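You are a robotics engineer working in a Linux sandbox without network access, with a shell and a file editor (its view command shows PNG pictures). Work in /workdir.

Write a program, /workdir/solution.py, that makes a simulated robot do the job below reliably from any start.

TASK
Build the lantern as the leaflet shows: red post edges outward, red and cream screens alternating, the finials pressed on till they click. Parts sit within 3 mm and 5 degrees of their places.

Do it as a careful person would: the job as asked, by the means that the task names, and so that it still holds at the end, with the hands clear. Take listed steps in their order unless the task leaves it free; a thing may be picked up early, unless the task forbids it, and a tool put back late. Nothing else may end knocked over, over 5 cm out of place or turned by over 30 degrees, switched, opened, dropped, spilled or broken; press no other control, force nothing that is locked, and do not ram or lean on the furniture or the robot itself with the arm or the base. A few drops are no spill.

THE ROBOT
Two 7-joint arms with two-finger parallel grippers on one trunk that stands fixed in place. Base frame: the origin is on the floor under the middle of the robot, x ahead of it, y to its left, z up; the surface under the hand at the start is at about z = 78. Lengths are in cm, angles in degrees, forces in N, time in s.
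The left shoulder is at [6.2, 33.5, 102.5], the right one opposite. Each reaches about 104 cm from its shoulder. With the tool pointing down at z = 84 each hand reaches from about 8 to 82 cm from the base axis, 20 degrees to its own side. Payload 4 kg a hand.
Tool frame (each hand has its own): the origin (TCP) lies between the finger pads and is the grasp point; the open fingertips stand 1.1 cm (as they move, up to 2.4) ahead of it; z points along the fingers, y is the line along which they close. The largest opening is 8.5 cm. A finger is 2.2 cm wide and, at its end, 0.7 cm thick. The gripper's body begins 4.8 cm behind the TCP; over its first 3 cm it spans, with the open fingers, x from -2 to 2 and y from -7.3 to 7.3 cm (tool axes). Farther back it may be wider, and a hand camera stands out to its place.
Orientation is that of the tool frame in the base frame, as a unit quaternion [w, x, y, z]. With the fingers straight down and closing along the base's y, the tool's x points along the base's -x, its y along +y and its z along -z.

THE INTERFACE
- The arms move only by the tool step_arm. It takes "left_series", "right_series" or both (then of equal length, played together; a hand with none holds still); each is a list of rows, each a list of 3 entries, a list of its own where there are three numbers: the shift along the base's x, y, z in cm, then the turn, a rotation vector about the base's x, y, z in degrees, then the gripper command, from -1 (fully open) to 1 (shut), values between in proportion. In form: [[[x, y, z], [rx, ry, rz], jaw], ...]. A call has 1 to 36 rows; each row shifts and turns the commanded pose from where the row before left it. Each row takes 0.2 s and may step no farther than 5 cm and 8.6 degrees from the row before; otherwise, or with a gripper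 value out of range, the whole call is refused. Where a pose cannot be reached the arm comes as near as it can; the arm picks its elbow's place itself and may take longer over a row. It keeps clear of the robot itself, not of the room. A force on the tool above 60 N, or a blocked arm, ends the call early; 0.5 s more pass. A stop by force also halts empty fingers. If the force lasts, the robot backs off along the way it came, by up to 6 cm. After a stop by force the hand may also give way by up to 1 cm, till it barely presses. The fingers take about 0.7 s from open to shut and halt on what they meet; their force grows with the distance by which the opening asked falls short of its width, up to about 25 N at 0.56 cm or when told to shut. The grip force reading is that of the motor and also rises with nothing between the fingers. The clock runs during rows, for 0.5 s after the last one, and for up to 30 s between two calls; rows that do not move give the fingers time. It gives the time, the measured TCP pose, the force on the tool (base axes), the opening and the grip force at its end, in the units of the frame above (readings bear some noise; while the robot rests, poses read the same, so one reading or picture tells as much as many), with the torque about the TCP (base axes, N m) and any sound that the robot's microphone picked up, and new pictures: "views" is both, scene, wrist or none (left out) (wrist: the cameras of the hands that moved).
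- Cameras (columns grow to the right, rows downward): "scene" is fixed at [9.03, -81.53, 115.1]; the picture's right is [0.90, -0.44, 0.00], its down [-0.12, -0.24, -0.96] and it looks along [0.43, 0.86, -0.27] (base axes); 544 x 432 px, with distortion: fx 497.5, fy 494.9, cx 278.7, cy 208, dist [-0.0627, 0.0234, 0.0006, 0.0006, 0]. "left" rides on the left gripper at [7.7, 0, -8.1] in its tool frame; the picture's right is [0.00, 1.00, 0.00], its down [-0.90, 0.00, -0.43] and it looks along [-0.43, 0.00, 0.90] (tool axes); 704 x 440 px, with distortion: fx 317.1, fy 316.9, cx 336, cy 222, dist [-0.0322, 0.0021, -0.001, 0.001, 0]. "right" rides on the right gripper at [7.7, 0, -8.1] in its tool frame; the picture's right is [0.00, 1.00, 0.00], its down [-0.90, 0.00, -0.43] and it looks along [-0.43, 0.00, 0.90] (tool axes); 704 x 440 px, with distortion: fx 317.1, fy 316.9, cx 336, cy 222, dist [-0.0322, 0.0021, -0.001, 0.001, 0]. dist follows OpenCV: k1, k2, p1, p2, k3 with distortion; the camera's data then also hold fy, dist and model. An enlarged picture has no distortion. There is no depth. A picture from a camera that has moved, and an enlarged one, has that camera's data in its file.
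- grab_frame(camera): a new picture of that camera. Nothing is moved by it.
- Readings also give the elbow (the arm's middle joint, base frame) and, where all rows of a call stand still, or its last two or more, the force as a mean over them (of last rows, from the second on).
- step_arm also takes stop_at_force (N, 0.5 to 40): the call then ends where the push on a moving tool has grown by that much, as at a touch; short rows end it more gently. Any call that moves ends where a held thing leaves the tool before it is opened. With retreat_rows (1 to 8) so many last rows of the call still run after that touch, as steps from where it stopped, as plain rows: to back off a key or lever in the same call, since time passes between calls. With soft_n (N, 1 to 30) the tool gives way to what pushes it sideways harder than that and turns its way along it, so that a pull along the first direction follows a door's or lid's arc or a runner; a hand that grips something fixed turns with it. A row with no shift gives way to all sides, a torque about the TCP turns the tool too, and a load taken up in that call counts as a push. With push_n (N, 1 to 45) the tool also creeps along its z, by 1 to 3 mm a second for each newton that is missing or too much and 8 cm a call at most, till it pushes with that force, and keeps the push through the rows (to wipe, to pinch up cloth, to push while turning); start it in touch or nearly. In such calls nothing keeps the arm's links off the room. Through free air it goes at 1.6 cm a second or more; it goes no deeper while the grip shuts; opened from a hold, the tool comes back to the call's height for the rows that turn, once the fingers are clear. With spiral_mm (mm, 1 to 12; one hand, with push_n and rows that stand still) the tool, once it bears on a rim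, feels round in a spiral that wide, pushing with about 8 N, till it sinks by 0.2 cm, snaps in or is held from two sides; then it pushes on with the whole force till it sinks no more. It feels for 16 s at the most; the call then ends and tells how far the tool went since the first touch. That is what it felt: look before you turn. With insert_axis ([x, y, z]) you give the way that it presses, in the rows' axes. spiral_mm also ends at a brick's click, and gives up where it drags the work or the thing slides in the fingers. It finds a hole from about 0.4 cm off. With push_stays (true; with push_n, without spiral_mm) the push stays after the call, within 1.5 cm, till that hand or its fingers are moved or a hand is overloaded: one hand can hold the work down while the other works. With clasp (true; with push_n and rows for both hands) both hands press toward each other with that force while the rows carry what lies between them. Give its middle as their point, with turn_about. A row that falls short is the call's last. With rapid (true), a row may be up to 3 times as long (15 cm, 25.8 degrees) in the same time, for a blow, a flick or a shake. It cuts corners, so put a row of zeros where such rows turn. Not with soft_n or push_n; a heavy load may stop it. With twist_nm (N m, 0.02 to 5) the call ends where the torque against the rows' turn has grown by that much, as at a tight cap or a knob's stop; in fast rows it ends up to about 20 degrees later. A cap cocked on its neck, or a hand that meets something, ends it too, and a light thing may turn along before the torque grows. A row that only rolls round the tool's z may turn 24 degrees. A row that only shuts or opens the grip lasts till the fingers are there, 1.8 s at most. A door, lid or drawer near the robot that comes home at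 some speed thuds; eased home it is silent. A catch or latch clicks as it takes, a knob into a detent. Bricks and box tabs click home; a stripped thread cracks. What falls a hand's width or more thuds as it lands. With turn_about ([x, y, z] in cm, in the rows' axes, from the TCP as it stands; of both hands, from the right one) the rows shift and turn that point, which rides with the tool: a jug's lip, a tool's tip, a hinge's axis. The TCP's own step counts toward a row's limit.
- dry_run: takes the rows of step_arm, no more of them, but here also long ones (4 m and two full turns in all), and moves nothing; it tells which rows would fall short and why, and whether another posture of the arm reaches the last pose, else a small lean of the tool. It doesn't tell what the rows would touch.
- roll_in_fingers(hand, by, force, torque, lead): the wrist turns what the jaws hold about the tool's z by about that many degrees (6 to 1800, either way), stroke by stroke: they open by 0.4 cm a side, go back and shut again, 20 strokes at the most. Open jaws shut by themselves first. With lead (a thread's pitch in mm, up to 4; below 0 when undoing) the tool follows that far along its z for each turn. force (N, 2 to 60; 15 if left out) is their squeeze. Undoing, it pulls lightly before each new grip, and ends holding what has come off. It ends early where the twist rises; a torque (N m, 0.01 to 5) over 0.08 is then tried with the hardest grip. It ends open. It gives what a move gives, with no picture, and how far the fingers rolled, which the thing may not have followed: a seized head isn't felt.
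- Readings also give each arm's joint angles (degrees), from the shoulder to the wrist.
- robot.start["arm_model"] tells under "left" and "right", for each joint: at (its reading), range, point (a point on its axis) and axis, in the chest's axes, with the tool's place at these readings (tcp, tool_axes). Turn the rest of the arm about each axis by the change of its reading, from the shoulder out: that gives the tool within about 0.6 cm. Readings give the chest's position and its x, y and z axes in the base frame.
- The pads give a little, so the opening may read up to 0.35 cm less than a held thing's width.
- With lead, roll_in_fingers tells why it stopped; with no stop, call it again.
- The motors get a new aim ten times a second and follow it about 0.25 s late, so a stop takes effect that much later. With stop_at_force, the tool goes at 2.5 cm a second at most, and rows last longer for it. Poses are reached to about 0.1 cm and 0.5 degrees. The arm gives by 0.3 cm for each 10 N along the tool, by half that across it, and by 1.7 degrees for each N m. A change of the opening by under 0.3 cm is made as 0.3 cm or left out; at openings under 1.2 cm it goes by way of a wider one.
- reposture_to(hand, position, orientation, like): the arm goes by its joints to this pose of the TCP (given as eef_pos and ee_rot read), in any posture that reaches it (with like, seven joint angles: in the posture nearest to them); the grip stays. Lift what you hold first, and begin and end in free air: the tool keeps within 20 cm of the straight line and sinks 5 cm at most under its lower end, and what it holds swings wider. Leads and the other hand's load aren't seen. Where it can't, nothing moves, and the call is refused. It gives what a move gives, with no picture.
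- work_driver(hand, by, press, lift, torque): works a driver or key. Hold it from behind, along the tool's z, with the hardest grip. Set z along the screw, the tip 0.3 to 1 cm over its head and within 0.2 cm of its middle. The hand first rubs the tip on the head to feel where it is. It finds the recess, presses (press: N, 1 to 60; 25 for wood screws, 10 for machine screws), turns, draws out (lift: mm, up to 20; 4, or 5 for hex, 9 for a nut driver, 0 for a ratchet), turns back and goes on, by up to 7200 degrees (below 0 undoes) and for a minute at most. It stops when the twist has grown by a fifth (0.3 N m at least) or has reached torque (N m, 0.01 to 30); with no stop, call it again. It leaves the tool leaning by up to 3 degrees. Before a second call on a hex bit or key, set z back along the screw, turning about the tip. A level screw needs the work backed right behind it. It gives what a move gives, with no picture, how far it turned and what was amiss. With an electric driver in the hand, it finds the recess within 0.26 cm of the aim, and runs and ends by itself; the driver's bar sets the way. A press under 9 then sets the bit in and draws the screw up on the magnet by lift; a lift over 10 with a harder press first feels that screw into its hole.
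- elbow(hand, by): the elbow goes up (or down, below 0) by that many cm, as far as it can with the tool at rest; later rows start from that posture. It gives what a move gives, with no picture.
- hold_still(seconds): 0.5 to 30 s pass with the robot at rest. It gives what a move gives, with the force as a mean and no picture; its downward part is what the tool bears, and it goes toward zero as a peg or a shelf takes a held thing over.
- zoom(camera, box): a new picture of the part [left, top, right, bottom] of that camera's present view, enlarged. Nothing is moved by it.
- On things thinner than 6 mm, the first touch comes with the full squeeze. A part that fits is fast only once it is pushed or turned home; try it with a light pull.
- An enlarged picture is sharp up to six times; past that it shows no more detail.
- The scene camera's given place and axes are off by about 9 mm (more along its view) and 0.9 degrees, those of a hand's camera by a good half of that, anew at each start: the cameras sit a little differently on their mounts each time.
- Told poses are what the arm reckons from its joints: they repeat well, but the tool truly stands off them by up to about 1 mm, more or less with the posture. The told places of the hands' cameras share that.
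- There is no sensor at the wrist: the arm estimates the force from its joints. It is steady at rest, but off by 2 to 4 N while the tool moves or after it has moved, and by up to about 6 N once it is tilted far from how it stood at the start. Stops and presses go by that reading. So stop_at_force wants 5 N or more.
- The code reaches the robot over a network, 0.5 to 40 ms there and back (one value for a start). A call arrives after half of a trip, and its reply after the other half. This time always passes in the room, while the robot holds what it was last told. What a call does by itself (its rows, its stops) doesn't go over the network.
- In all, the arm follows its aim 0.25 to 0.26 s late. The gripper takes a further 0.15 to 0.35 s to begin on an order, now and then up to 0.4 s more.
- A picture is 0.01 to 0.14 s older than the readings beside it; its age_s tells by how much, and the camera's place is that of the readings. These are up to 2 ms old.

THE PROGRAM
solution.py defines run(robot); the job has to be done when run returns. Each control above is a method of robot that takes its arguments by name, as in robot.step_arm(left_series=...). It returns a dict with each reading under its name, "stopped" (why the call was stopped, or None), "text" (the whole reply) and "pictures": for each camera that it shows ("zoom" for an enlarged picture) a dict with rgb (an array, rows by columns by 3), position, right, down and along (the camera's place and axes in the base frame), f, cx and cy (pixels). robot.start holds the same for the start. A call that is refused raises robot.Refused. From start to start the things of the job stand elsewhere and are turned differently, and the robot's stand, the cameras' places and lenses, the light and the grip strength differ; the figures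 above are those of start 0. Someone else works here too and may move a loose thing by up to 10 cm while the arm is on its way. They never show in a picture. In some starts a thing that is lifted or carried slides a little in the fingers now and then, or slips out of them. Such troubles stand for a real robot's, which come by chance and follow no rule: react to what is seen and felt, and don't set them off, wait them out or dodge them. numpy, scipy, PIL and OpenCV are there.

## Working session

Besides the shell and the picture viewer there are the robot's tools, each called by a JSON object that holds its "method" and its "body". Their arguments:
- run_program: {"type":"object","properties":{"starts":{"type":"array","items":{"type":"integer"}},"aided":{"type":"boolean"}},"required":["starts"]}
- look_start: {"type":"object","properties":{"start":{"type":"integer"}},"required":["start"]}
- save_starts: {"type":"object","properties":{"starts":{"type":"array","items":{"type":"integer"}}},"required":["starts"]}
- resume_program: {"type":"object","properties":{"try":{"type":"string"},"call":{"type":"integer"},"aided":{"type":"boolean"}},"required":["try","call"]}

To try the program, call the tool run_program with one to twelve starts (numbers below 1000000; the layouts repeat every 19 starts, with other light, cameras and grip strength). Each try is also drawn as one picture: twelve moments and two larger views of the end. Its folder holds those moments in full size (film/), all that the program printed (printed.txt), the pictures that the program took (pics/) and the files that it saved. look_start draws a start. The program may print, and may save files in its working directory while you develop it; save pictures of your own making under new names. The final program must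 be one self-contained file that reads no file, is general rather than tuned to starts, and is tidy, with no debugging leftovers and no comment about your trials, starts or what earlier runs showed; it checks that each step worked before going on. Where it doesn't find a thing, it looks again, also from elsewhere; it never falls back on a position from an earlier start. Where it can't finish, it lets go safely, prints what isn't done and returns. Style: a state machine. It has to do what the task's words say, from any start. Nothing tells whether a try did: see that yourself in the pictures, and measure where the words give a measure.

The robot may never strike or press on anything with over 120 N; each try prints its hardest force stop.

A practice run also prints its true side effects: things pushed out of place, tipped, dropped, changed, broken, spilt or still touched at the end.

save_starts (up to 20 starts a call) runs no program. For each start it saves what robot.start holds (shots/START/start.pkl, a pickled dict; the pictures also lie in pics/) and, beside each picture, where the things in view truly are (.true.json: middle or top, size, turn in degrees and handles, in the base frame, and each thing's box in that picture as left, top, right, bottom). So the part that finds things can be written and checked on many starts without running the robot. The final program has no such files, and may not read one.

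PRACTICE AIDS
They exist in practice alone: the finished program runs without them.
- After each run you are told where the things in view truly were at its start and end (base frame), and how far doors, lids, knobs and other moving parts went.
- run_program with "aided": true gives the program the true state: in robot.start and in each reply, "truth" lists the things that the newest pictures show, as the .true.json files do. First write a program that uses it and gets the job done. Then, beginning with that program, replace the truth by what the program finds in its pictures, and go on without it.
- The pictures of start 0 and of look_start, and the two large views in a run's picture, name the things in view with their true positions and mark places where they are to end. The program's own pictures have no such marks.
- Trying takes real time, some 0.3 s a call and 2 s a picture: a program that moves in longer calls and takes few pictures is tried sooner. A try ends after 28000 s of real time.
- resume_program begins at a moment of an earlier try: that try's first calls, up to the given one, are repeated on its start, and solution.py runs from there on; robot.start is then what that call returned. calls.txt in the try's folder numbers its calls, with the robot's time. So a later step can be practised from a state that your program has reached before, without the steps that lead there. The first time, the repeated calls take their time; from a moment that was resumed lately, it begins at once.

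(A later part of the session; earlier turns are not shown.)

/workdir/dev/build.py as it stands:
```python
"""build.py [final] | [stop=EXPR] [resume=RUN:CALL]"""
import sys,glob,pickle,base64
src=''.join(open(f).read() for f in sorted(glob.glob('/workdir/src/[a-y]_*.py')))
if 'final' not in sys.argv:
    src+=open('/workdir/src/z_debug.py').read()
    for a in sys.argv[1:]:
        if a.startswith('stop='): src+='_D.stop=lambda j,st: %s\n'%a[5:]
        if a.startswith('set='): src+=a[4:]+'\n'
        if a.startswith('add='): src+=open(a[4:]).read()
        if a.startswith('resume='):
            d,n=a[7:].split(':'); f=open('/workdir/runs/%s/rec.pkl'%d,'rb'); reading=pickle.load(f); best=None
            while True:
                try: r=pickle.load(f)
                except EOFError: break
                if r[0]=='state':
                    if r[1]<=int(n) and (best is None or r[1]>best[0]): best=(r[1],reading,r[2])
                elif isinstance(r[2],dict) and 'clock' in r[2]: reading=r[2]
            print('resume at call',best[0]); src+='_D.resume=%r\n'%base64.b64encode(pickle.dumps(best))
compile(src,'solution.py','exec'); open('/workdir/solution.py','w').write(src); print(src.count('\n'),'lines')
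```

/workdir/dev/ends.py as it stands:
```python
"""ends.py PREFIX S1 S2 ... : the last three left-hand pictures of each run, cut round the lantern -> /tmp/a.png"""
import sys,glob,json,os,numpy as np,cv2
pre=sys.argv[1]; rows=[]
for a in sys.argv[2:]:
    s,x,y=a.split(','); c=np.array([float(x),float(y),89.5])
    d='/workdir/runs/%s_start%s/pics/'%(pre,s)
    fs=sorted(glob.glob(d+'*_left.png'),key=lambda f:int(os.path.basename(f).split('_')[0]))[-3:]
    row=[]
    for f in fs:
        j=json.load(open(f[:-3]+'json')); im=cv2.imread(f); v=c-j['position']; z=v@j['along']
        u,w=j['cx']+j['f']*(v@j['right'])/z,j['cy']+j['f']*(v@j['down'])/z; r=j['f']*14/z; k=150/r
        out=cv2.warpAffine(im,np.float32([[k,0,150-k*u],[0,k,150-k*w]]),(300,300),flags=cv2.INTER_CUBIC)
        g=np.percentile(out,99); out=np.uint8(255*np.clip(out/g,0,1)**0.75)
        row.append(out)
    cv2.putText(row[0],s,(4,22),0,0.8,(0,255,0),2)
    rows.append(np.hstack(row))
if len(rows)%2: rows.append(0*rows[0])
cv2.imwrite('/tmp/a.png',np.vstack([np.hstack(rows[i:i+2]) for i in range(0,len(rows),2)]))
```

View /tmp/e1.png

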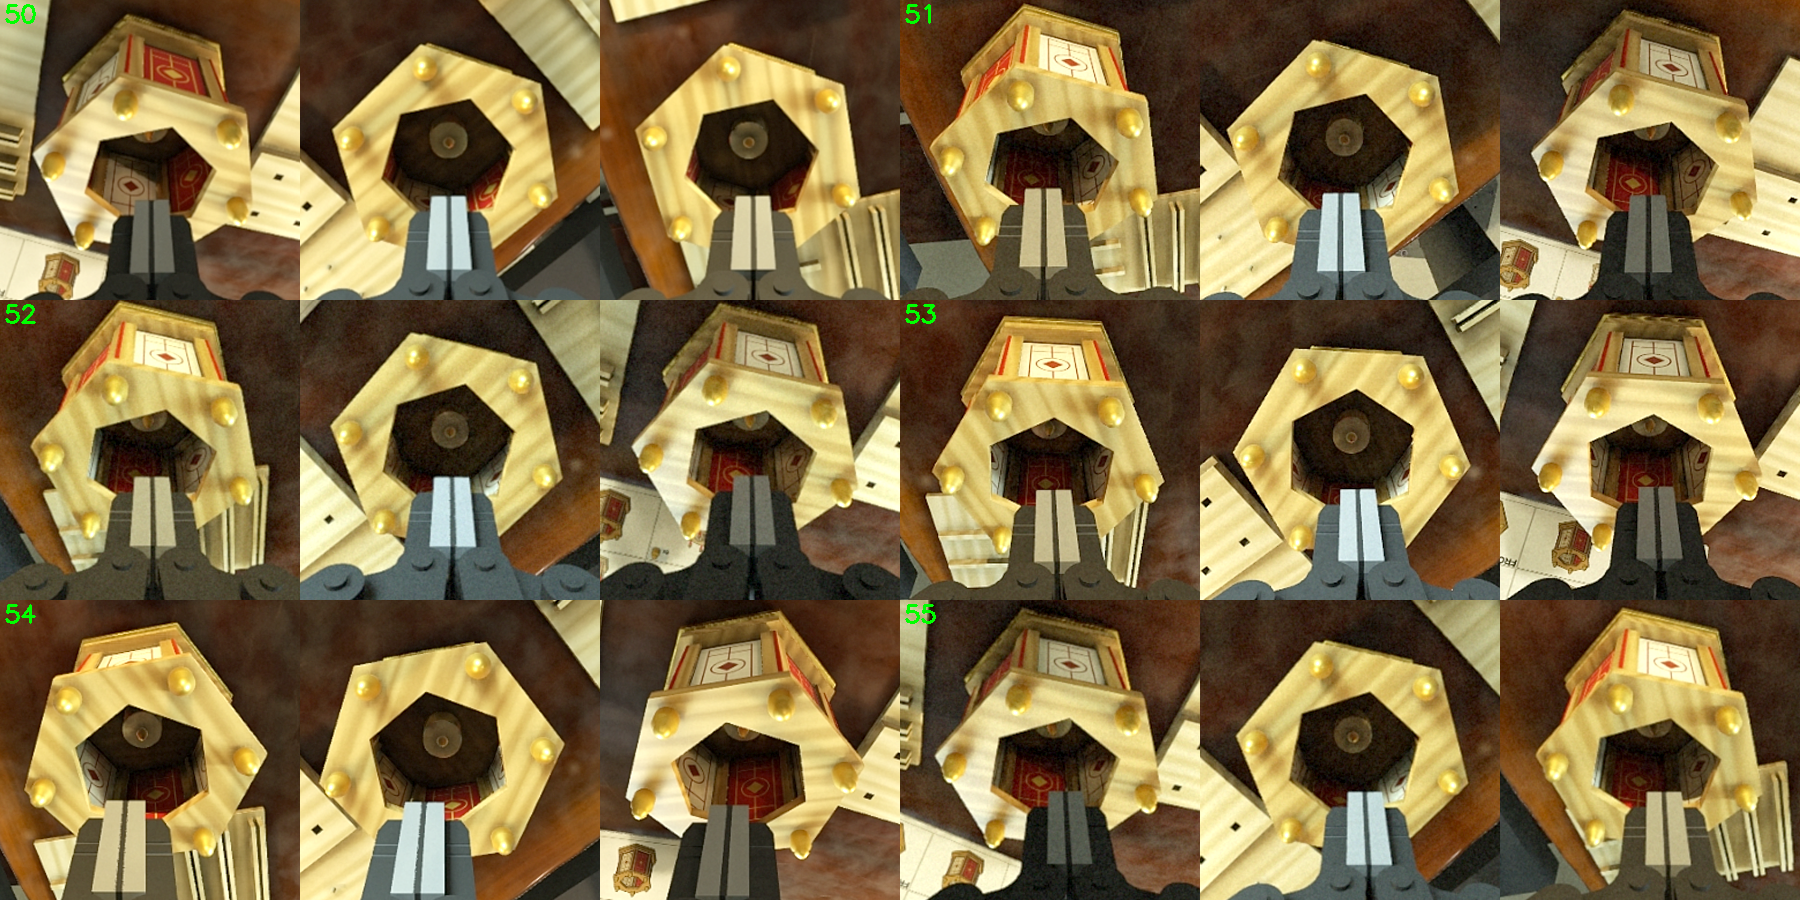

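View /tmp/e2.png

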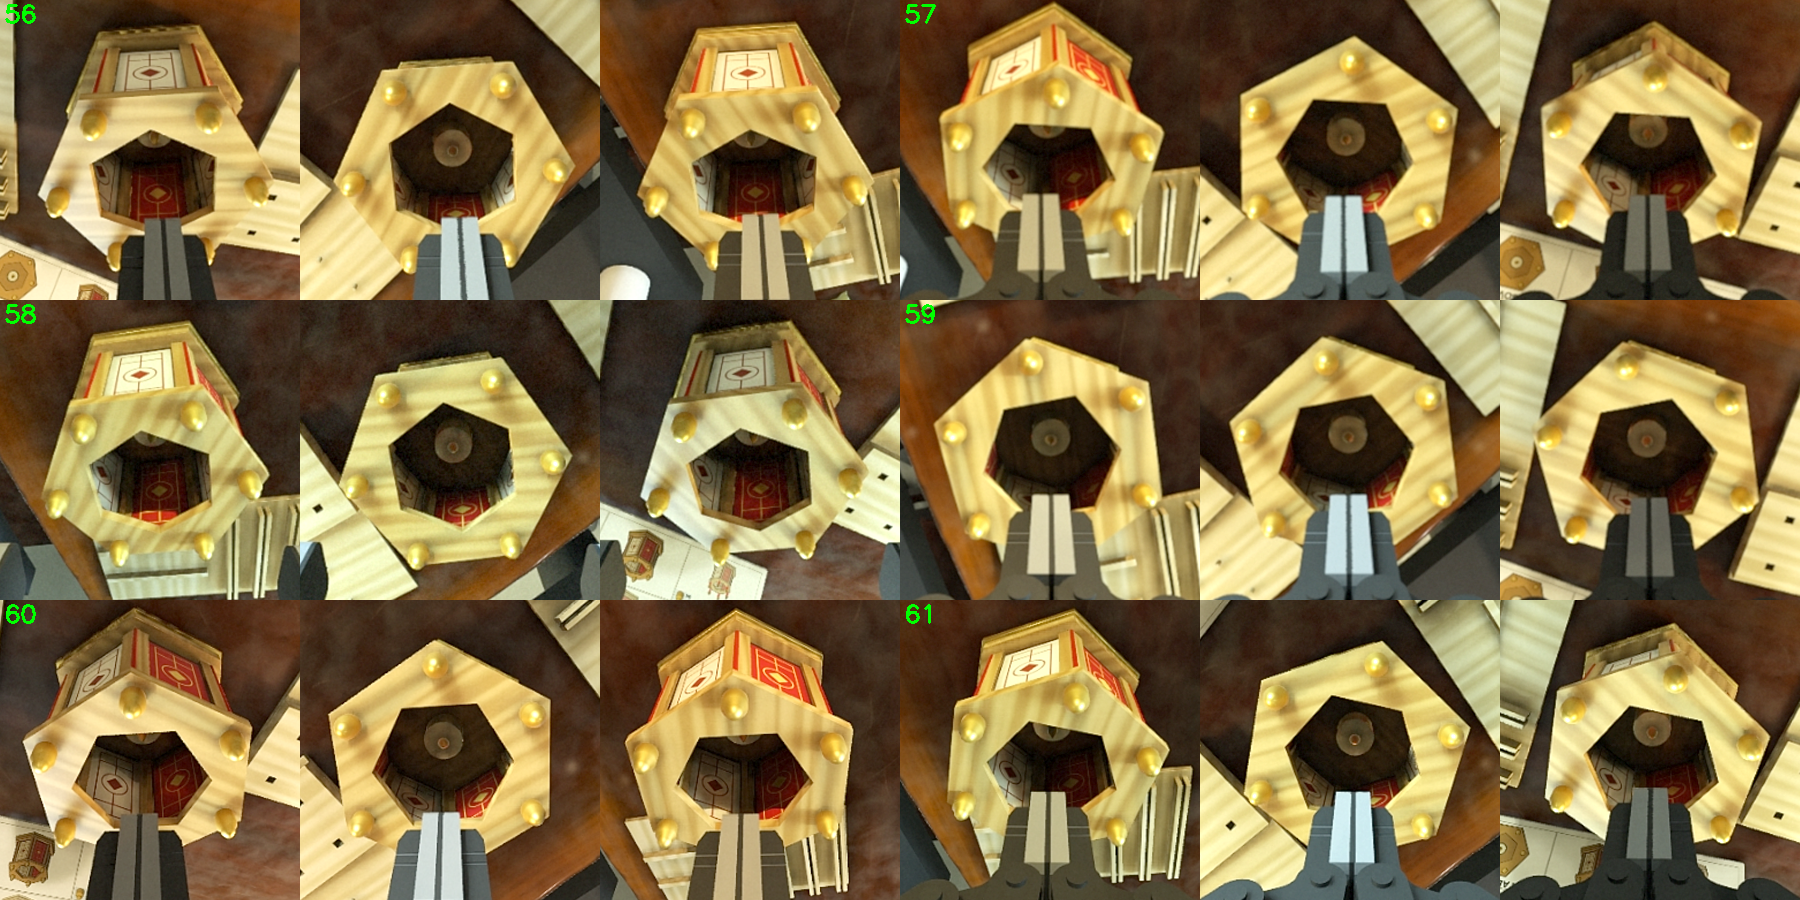

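```bash
cd /workdir
cp solution.py dev/solution_026.py; cat src/z_debug.py; sed -n 1,215p src/e_parts.py
```

```text
# ---- dev only ----
import pickle as _pk, time as _tm, io as _io, base64 as _b64, traceback as _tb
np.set_printoptions(precision=2, suppress=True, linewidth=200)
class _D: rows=(0,4); plain=[]; slide=0; drop={}; lifts=0; true_slide=0; cheat=False; random=None; dropping=None; n=0; clock=0; log=None; rec=None; truth=[]; hook=None; fits=[]; t0=_tm.time(); stop=None; resume=None; job=None
def _log(*a):
    if _D.log is None: _D.log=open('log.txt','w')
    _D.log.write(' '.join(str(x) for x in a)+'\n'); _D.log.flush()
_SHAPES={k:v for k,v in list(globals().items()) if isinstance(v,(Shape,Kind))}
_NAME={id(v):k for k,v in _SHAPES.items()}
def _nm(t): return _NAME.get(id(t.shape),'lantern')
def _ps(p): return '%s az%.0f ln%.1f'%(p.p, azimuth(p.axis) if p.lean>45 else p.yaw, p.lean)
class _P(_pk.Pickler):
    def persistent_id(s,o):
        if isinstance(o,(Shape,Kind)) and id(o) in _NAME: return _NAME[id(o)]
        if isinstance(o,Rig): return 'rig'
        if isinstance(o,View): return 'none'
        if isinstance(o,type) and globals().get(o.__name__) is o: return 'c:'+o.__name__
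class _U(_pk.Unpickler):
    def persistent_load(s,k): return s.rig if k=='rig' else None if k=='none' else globals()[k[2:]] if k[:2]=='c:' else _SHAPES[k]
_call=Rig.call
def _rcall(self,name,**a):
    _D.n+=1
    try: r=_call(self,name,**a)
    except Setback as e:
        _log('  #%d'%_D.n,name,'REFUSED',e)
        if _D.rec: _pk.dump((name,a,str(e)),_D.rec); _D.rec.flush()
        raise
    if _D.rec:
        c=dict(r); c['pictures']={k:dict(v,rgb=cv2.imencode('.png',np.uint8(v['rgb']))[1].tobytes()) for k,v in (r.get('pictures') or {}).items()}
        _pk.dump((name,a,c),_D.rec); _D.rec.flush()
    if r.get('truth'): _D.truth=r['truth']
    if 'clock' in r:
        _D.clock=r['clock']; h=a.get('hand') or ('left' if 'left_series' in a else 'right')
        ex=[l for l in r['text'].split('\n') if l and not l.startswith(('left_','right_','chest','clock','truth')) and 'joints allow' not in l]
        _log('  #%d t%.0f'%(_D.n,_D.clock),name[:4],h[0],len(a.get(h+'_series',[])),{k:v for k,v in a.items() if 'series' not in k and k in('stop_at_force','push_n','soft_n','spiral_mm')} or '',r[h+'_eef_pos'],'F',r[h+'_wrist_force'],'o',r[h+'_opening'],str(ex)[:260] if ex else '')
    elif name=='dry_run':
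        if 'every row' not in r['text']: _log('  #%d dry'%_D.n,r['text'][:300])
    else: _log('  #%d'%_D.n,name)
    return r
Rig.call=_rcall
_best=best_fit
def best_fit(fits,keep=3):
    t,s=_best(fits,keep); _D.fits.append(round(s,2))
    if _D.hook: _D.hook(t,s,fits[0].views,fits[0].others)
    return t,s
def _err(t):
    key={'CANDLE':'candle','FINIAL':'finial','POST':'post','SCREEN':'screen','RING':'ring','BASE':'base'}.get(_nm(t))
    T=_D.truth.get('things',[]) if isinstance(_D.truth,dict) else _D.truth
    c=[a for a in T if key and key in a['name']]
    if not c: return ''
    m={'POST':t.pose@[-.13,0,6.25],'FINIAL':t.pose@[0,0,1.235]}.get(_nm(t),t.middle)
    a=min(c,key=lambda a:norm(np.array(a['centre'])-m))
    return 'ERR%s tyaw%s ttilt%s'%(m-a['centre'],a.get('yaw'),a.get('tilt'))
def _wrap(cls,name,show):
    f=getattr(cls,name)
    def g(self,*a,**k):
        _D.fits=[]; r=f(self,*a,**k); _log('     ',name,_D.fits[-8:],show(self,r,a)); return r
    setattr(cls,name,g)
def _th(t): return 'None' if t is None else '%s %s %s'%(_nm(t),_ps(t.pose),_err(t))
_wrap(Bench,'identify',lambda s,r,a:'%.2f %s'%(r[0],_th(r[1])))
_wrap(Bench,'spot_fallen',lambda s,r,a:[(t.colour,_th(t)) for t in s.loose if t.shape is a[0].shape and t.pose.lean>UPRIGHT])
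_wrap(TallKind,'fit_loose',lambda s,r,a:'%.2f %s'%(r[1],_th(r[0])))
_wrap(TallKind,'fit_racked',lambda s,r,a:'%.2f %s'%(r[1],_th(r[0])))
_wrap(Bench,'confirm',lambda s,r,a:_th(r)+(' moved %s'%(r.pose.p-a[0].pose.p) if r else ''))
_wrap(Bench,'refit_base',lambda s,r,a:(r,_th(s.base)))
_wrap(Bench,'spot_base',lambda s,r,a:(r,s.base and _th(s.base)))
_wrap(Bench,'spot_tray',lambda s,r,a:(r,a[0] in s.trays and _th(s.trays[a[0]])))
_wrap(Arm,'gauge',lambda s,r,a:s.mount@s.lens-s.lens)
_wrap(Bench,'spot_ring',lambda s,r,a:[_th(t) for t in s.parts(RINGS)])
_wrap(Bench,'spot_racked',lambda s,r,a:[(t.colour,round(t.pose.yaw)) for t in s.loose if t.shape is a[0].shape])
_wrap(Bench,'calibrate',lambda s,r,a:('mount',a[0].mount@a[0].lens-a[0].lens,rotvec_of(a[0].mount.R),'wood',a[0].wood))
_wrap(Job,'withdraw',lambda s,r,a:'MISS %d sunk %.2f falls %s'%(s.seat.misses,s.sunk,{round(k,2):round(v,2) for k,v in s.falls.items()}))
_wrap(Job,'lower',lambda s,r,a:'h %.2f foot %s'%(r,(s.arm.held.pose.p-s.bench.seated(s.seat).pose.p)[:2]))
_wrap(Bench,'pinned',lambda s,r,a:r.p-s.seated(a[0]).pose.p)
_wrap(Bench,'is_seated',lambda s,r,a:(a[0].name,r))
_wrap(Arm,'see_load',lambda s,r,a:(_th(s.held),'fall %.2f'%r,'slid',s.load.pose@(_D.job.grasp.tool@[0,0,fingertip(s.width)-1])-[0,0,fingertip(s.width)-1],rotvec_of(s.load.pose.R@_D.job.grasp.tool.R)))
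def _state(st):
    name=st.name.lower(); f=getattr(Job,name)
    def g(self):
        if _D.stop and _D.stop(self,st): _D.stop=None; _log('STOP'); return State.DONE
        if _D.clock>2500 and st is not State.FINISH: _log('TIMECAP'); return State.FINISH
        extra=''
        if st is State.TAKE: extra='%s tool %s fingers %s cost %.1f direct %s'%(_th(self.part),(self.part.pose@self.grasp.tool).p,(self.part.pose@self.grasp.tool).axis,self.grasp.cost,self.grasp.direct)
        _log('== %s #%d t%.0f real%.0f'%(st.name,_D.n,_D.clock,_tm.time()-_D.t0),self.seat and '%s@%.0f'%(self.seat.name,self.seat.pose.yaw) or '',extra)
        if _D.rec and st in (State.NEXT,State.CARRY,State.PRESS,State.RECOVER):
            b=_io.BytesIO(); _P(b).dump((st.name,self.__dict__)); _pk.dump(('state',_D.n,b.getvalue()),_D.rec)
        try: return f(self)
        except Setback as e: _log('!! SETBACK',e); raise
        except Exception: _log(_tb.format_exc()); raise
    setattr(Job,name,g)
for _s in State:
    if _s is not State.DONE: _state(_s)
_set_gap=Arm.set_gap
_take=Job.take
def _inj_take(self):
    if _D.random is None: _D.random=np.random.default_rng(int(abs(self.bench.base.pose.p[0])*1000))
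    R=_D.random; g=self.grasp; k=KIND_OF[self.part.shape]; s=R.uniform(.8,g.sag-.4) if g.sag and R.random()<_D.slide else 0
    def gap(arm,w):
        if w==0 and s:
            part=min(self.bench.loose,key=lambda t:norm(t.middle-self.part.middle)); d=s*part.pose.axis
            arm.move(arm.pose.shifted(d)); part.pose=part.pose.shifted(d); _log('     INJECT slide %.2f'%s)
        return _set_gap(arm,w)
    Arm.set_gap=gap
    try: r=_take(self)
    finally: Arm.set_gap=_set_gap
    if s: self.arm.move(self.arm.pose.raised(s))
    _D.true_slide=s; c=_D.drop.get(k.name)
    if c:
        c[0]-=1
        if c[0]==0: c.pop(0); _D.dropping=R.integers(*_D.rows); _log('     INJECT drop at row',_D.dropping)
    return r
Job.take=_inj_take
_rows=Arm.rows
def _inj_rows(self,start,poses):
    rows,end=_rows(self,start,poses)
    import sys
    if _D.dropping is not None and self.load and sys._getframe(1).f_code.co_name=='follow' and len(rows)>6:
        k=min(_D.dropping,len(rows)-5); _D.dropping=None
        for row in rows[k:k+3]: row[2]=1-2*(self.width+1.0)/OPEN
    return rows,end
Arm.rows=_inj_rows
_align=Job.align
def _inj_align(self):
    r=_align(self); _log('     TRUE SLIDE %.2f'%_D.true_slide)
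    return r
Job.align=_inj_align
def _restore(job,blob):
    u=_U(_io.BytesIO(blob)); u.rig=job.rig; name,d=u.load(); job.__dict__.update(d); return State[name]
def run(robot):
    if list(robot.start.get('left_eef_pos',[]))[:2] in _D.plain: _D.slide=0
    _D.rec=open('rec.pkl','wb'); c=dict(robot.start); c['pictures']={k:{a:b for a,b in v.items() if a!='rgb'} for k,v in (c.get('pictures') or {}).items()}; _pk.dump(c,_D.rec)
    if _D.resume:
        job=Job.__new__(Job); job.rig=Rig(robot); _D.n,reading,blob=_pk.loads(_b64.b64decode(_D.resume)); _pk.dump(('resume',_D.n,(reading,blob)),_D.rec)
        if 'left_eef_pos' not in job.rig.reading: job.rig.reading=reading
        st=_restore(job,blob); first=Job.survey
        def once(self): Job.survey=first; return st
        Job.survey=once
    else: job=Job(robot)
    _D.job=job; job.run()
# ------------------------------------------------------------ how each kind of part is handled

class Grasp:
    """A way to take a part: the tool's pose in the part's frame, and the openings."""

    def __init__(self, tip, fingers, closing, width, spare, cost=0.0):
        self.tool = Pose(tip - fingertip(width) * fingers,
                         np.column_stack([np.cross(closing, fingers), closing, fingers]))
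        self.width, self.gap, self.cost = width, min(width + spare, OPEN), cost
        self.narrowest = width      # the opening if the part turns in the grip
        self.direct = True          # fit for setting the part in, not just for moving it
        self.sag = 0.0              # how far the part could slide toward its foot and still be held


X, Y, Z = np.eye(3)
UPRIGHT = 3.5           # how far a part leans at most as it stands properly in its rack


def both_ways(tip, fingers, closing, *rest, direct=True, sag=0.0):
    """A grasp, and the same with the camera on the other side.  To set a part in, the camera
    must not be on the side of its foot."""
    grasps = [Grasp(tip, fingers, sign * closing, *rest) for sign in (1, -1)]
    for grasp in grasps:
        grasp.direct, grasp.sag = direct and grasp.tool.R[2, 0] > -0.3, sag
    return grasps


def tipped(fingers, toward, angle):
    return math.cos(math.radians(angle)) * fingers + math.sin(math.radians(angle)) * toward


def pad_dip(angle):
    """How far a pad's corner lies under the middle of its tip when the fingers are tipped."""
    return 1.1 * abs(math.sin(math.radians(angle)))


class Kind:
    """A kind of part.  Heights are those of the part over its seat."""

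    name, shape, hand = "", None, "left"
    entry = hover = 0.0     # where it begins to go in; where it waits and is looked at
    sag = 0.0               # how far it could slide down and still be held from above
    ledges = ()             # where it can come to rest other than in its seat
    approach = 0.9          # from how far over the entry it may meet something
    release = -0.4          # how far down the hand heads with it
    home = 0.75             # under this height it is in
    stand_back = 0.0        # how far beside its seat it is looked at, for a plain background
    lift = 3.0              # what frees it from where it lay
    gate = 4.0              # how far back from a grasp the fingers are clear of it
    height = 0.0
    symmetry = 360          # the least turn about z that changes nothing
    close_up = 6.0          # the size of a close look at it
    least_agreement = 0.5

    def fit_loose(self, part, views, others, scale=1.0):
        """A loose part's pose, from a guess that is good to some millimetres."""
        raise NotImplementedError

    def grasps(self, part):
        raise NotImplementedError

    def focus(self, part):
        """What to enlarge before taking it, and how large."""
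        return part.middle, self.close_up

    def nearest_turn(self, seated, held):
        """Of the like poses in a seat, the one nearest to how the part is held."""
        return min((seated.spun(yaw) for yaw in range(0, 360, self.symmetry)), key=held.angle_to)


class RoundKind(Kind):
    """A part that is round about its axis and may stand or lie."""

    symmetry = 15
    radius = waist = 0.0    # waist: the middle of its thick part along the axis
    rock = 0.0              # how far its top may be propped up as it lies

    def resting(self, centre, direction=None):
        """Standing, or lying with its top toward that heading, its waist at the centre."""
        pose = Pose(centre) if direction is None else Pose.lying(centre, direction)
        return Thing(self.shape, pose @ Pose([0, 0, -self.waist]))

    def nearest_turn(self, seated, held):
        return Pose(seated.p, swing(held.axis, UP) @ held.R)

    def fitter(self, part, views, others, scale=1.0):
        side = 0.28 * self.radius * scale
        lying = (0.04 * self.rock, side, side, 8 * scale, self.rock, 0)
        slack = lying if part.lying else (side, side, 0.05, 1, 1, 0)
        return Fit(part, views, slack, others, part.pose @ Pose([0, 0, self.waist]))

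    def fit_loose(self, part, views, others, scale=1.0):
        return best_fit([self.fitter(part, views, others, scale)])

    def from_above(self, height, width, spare):
        """Grasps on a standing part, the fingers' lowest corner at that height."""
        grasps = []
        for yaw, tilt in itertools.product(range(0, 360, 30), (0, 25, -25)):
            fingers = tipped(-Z, heading(yaw), tilt)
            tip = (height + pad_dip(tilt)) * Z + heading(yaw) * (0.45 * self.radius * np.sign(tilt))
            grasps.append(Grasp(tip, fingers, heading(yaw + 90), width, spare, abs(tilt) / 25))
            grasps[-1].sag = self.sag
        return grasps


class Candle(RoundKind):
    name, shape = "candle", CANDLE
    entry, hover, sag, gate, height, close_up = WELL_DEPTH, 5.5, 3.1, 6.0, CANDLE_HEIGHT, 13.0
    ledges, least_match = (WELL_DEPTH,), 1.55
    radius, waist, rock = CANDLE_RADIUS, CANDLE_BODY / 2, 7.0

    def grasps(self, part):
        if not part.lying:
            return self.from_above(2.6, 3.95, 1.8)
        grasps = []
        for tilt in (30, 40, 20, 10, 0, -15, -30):
            tip = vec(-1.5 + pad_dip(tilt), 0, 3.2 if tilt >= 20 else 2.8)
            grasps += both_ways(tip, tipped(-X, -Z, tilt), Y, 3.95, 1.5, abs(tilt - 35) / 25, direct=tilt >= 20)
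        return grasps

    def likeness(self, light, red, yellow):
        return ramp(yellow, -0.09, -0.2) * ramp(light, -0.55, -0.25) * ramp(red, 0.25, 0.1)


class Finial(RoundKind):
    name, shape = "finial", FINIAL
    entry, hover, release, home, gate, height = PIN - RING_THICK, 2.6, 0.4, 0.6, 2.8, FINIAL_HEIGHT
    radius, waist, rock = FINIAL_RADIUS, 1.0, 1.0
    ledges, least_agreement, least_match = (entry,), 0.42, 1.2
    nose_down = Pose().turned(turn([0, -23, 0]), vec(-FINIAL_RADIUS, 0, 1.33))

    def fit_loose(self, part, views, others, scale=1.0):
        """A lying finial rests on its side or, seldom, tipped over onto its knob."""
        level = part.at(part.pose @ self.nose_down.inv()) if part.pose.lean > 101 else part
        found, score = super().fit_loose(level, views, others, scale)
        if part.lying and score > 0.45:
            nosed, better = super().fit_loose(level.at(level.pose @ self.nose_down), views, others, scale)
            found, score = (nosed, better) if better > score + 0.04 else (found, score)
        return found, score

    def grasps(self, part):
        if not part.lying:
            return self.from_above(0.3, 1.78, 1.0)
        grasps = []
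        for tilt in (30, 40, 20, 0, -20, -35):
            low = -FINIAL_RADIUS + 0.15 + pad_dip(tilt)
            for along in ((0.8, 1.1) if tilt >= 20 else (0.75, 0.2, 1.4)):
                grasps += both_ways(vec(low, 0, along), tipped(-X, -Z, tilt), Y, 1.78, 0.9,
                                    abs(tilt - 30) / 25 + abs(along - 0.8), direct=tilt >= 20)
        return grasps + [grasp for slant in range(-75, 76, 15) for grasp in self.by_the_ends(slant)]

    def by_the_ends(self, slant):
        """Grasps that close at that angle to a lying finial's axis, to get it out of a tight place.
        At a slant it may swing round between the pads."""
        closing, across, grasps = tipped(Z, Y, slant), tipped(Y, -Z, slant), []
        extent = np.vstack(cones(self.shape.profiles[0][0])) @ closing
        middle = (extent.min() + extent.max()) / 2 * closing + across[2] * FINIAL_HEIGHT / 2 * across
        for tilt, aside in itertools.product((0, 20, -20, 35, -35), (0, 0.5, -0.5)):
            tip = middle + (0.15 - FINIAL_RADIUS + pad_dip(tilt)) * X + (aside + tilt / 100) * across
            cost = 2 + abs(tilt) / 40 + abs(aside) + (4 + abs(math.sin(math.radians(2 * slant))) if slant else 0)
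            grasps += both_ways(tip, tipped(-X, across, tilt), closing, np.ptp(extent), 0.9, cost, direct=False)
        for grasp in grasps:
            grasp.narrowest = 2 * FINIAL_RADIUS
        return grasps

    def likeness(self, light, red, yellow):
        return ramp(yellow, 0.1, 0.3) * ramp(red, 0.45, 0.3) * ramp(light, -1.9, -1.4)


class TallKind(Kind):
    """A part that stands in a rack.  One that has fallen over is taken near its foot and handed
    to the other hand, which takes it by its top."""

    centre = Pose()         # the middle of its body
    astray = ()             # first guesses at one that has fallen back into the rack, from its place there
    leaning = ()            # how far off those may be

    def fits(self, part, views, others, scale):
        """A fit for each way in which it may stand or lie about there."""
        raise NotImplementedError

    def merit(self, fitted):
        """A fit's agreement, and half as much for colours that are as they should be."""
        raise NotImplementedError

    def best_of(self, fits):
        hopeful = sorted((each.search(1.0) for each in fits), key=self.merit)[-8:]
        return max((each.polish() for each in hopeful), key=self.merit)

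    def fit_loose(self, part, views, others, scale=1.0):
        best = self.best_of(self.fits(part, views, others, scale))
        return best.thing, best.score

    def fit_racked(self, place, views, others):
        """The part at that place of the rack, upright or as it may have fallen back into it."""
        best = self.best_of(self.fits(place, views, others, 1.0))
        if self.merit(best) < 1:
            fits = [Fit(place.at(place.pose @ shift), views, self.leaning, others).search(1.0) for shift in self.astray]
            astray = self.best_of(fits)
            best = astray if astray.score > 0.65 and self.merit(astray) > self.merit(best) + 0.15 else best
        return best.thing, best.score

    @staticmethod
    def by_the_side(tip, down, width, spare, cost, end=-1):
        """Grasps on a fallen part, the camera toward that end of it."""
        closing = np.cross(down, end * Z)
        grasps = [Grasp(tip - pad_dip(tilt) * down, tipped(down, Z, tilt), closing, width, spare, cost + abs(tilt) / 20)
                  for tilt in (0, 20, -20)]
        for grasp in grasps:
            grasp.direct = False
        return grasps


class Post(TallKind):
    name, shape = "post", POST
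```

```bash
cd /workdir && python3 dev/build.py && df -h /workdir | tail -1 && du -sh runs
```

```text
2919 lines
/dev/vda        252G   16G   66G  19% /
13G	runs
```

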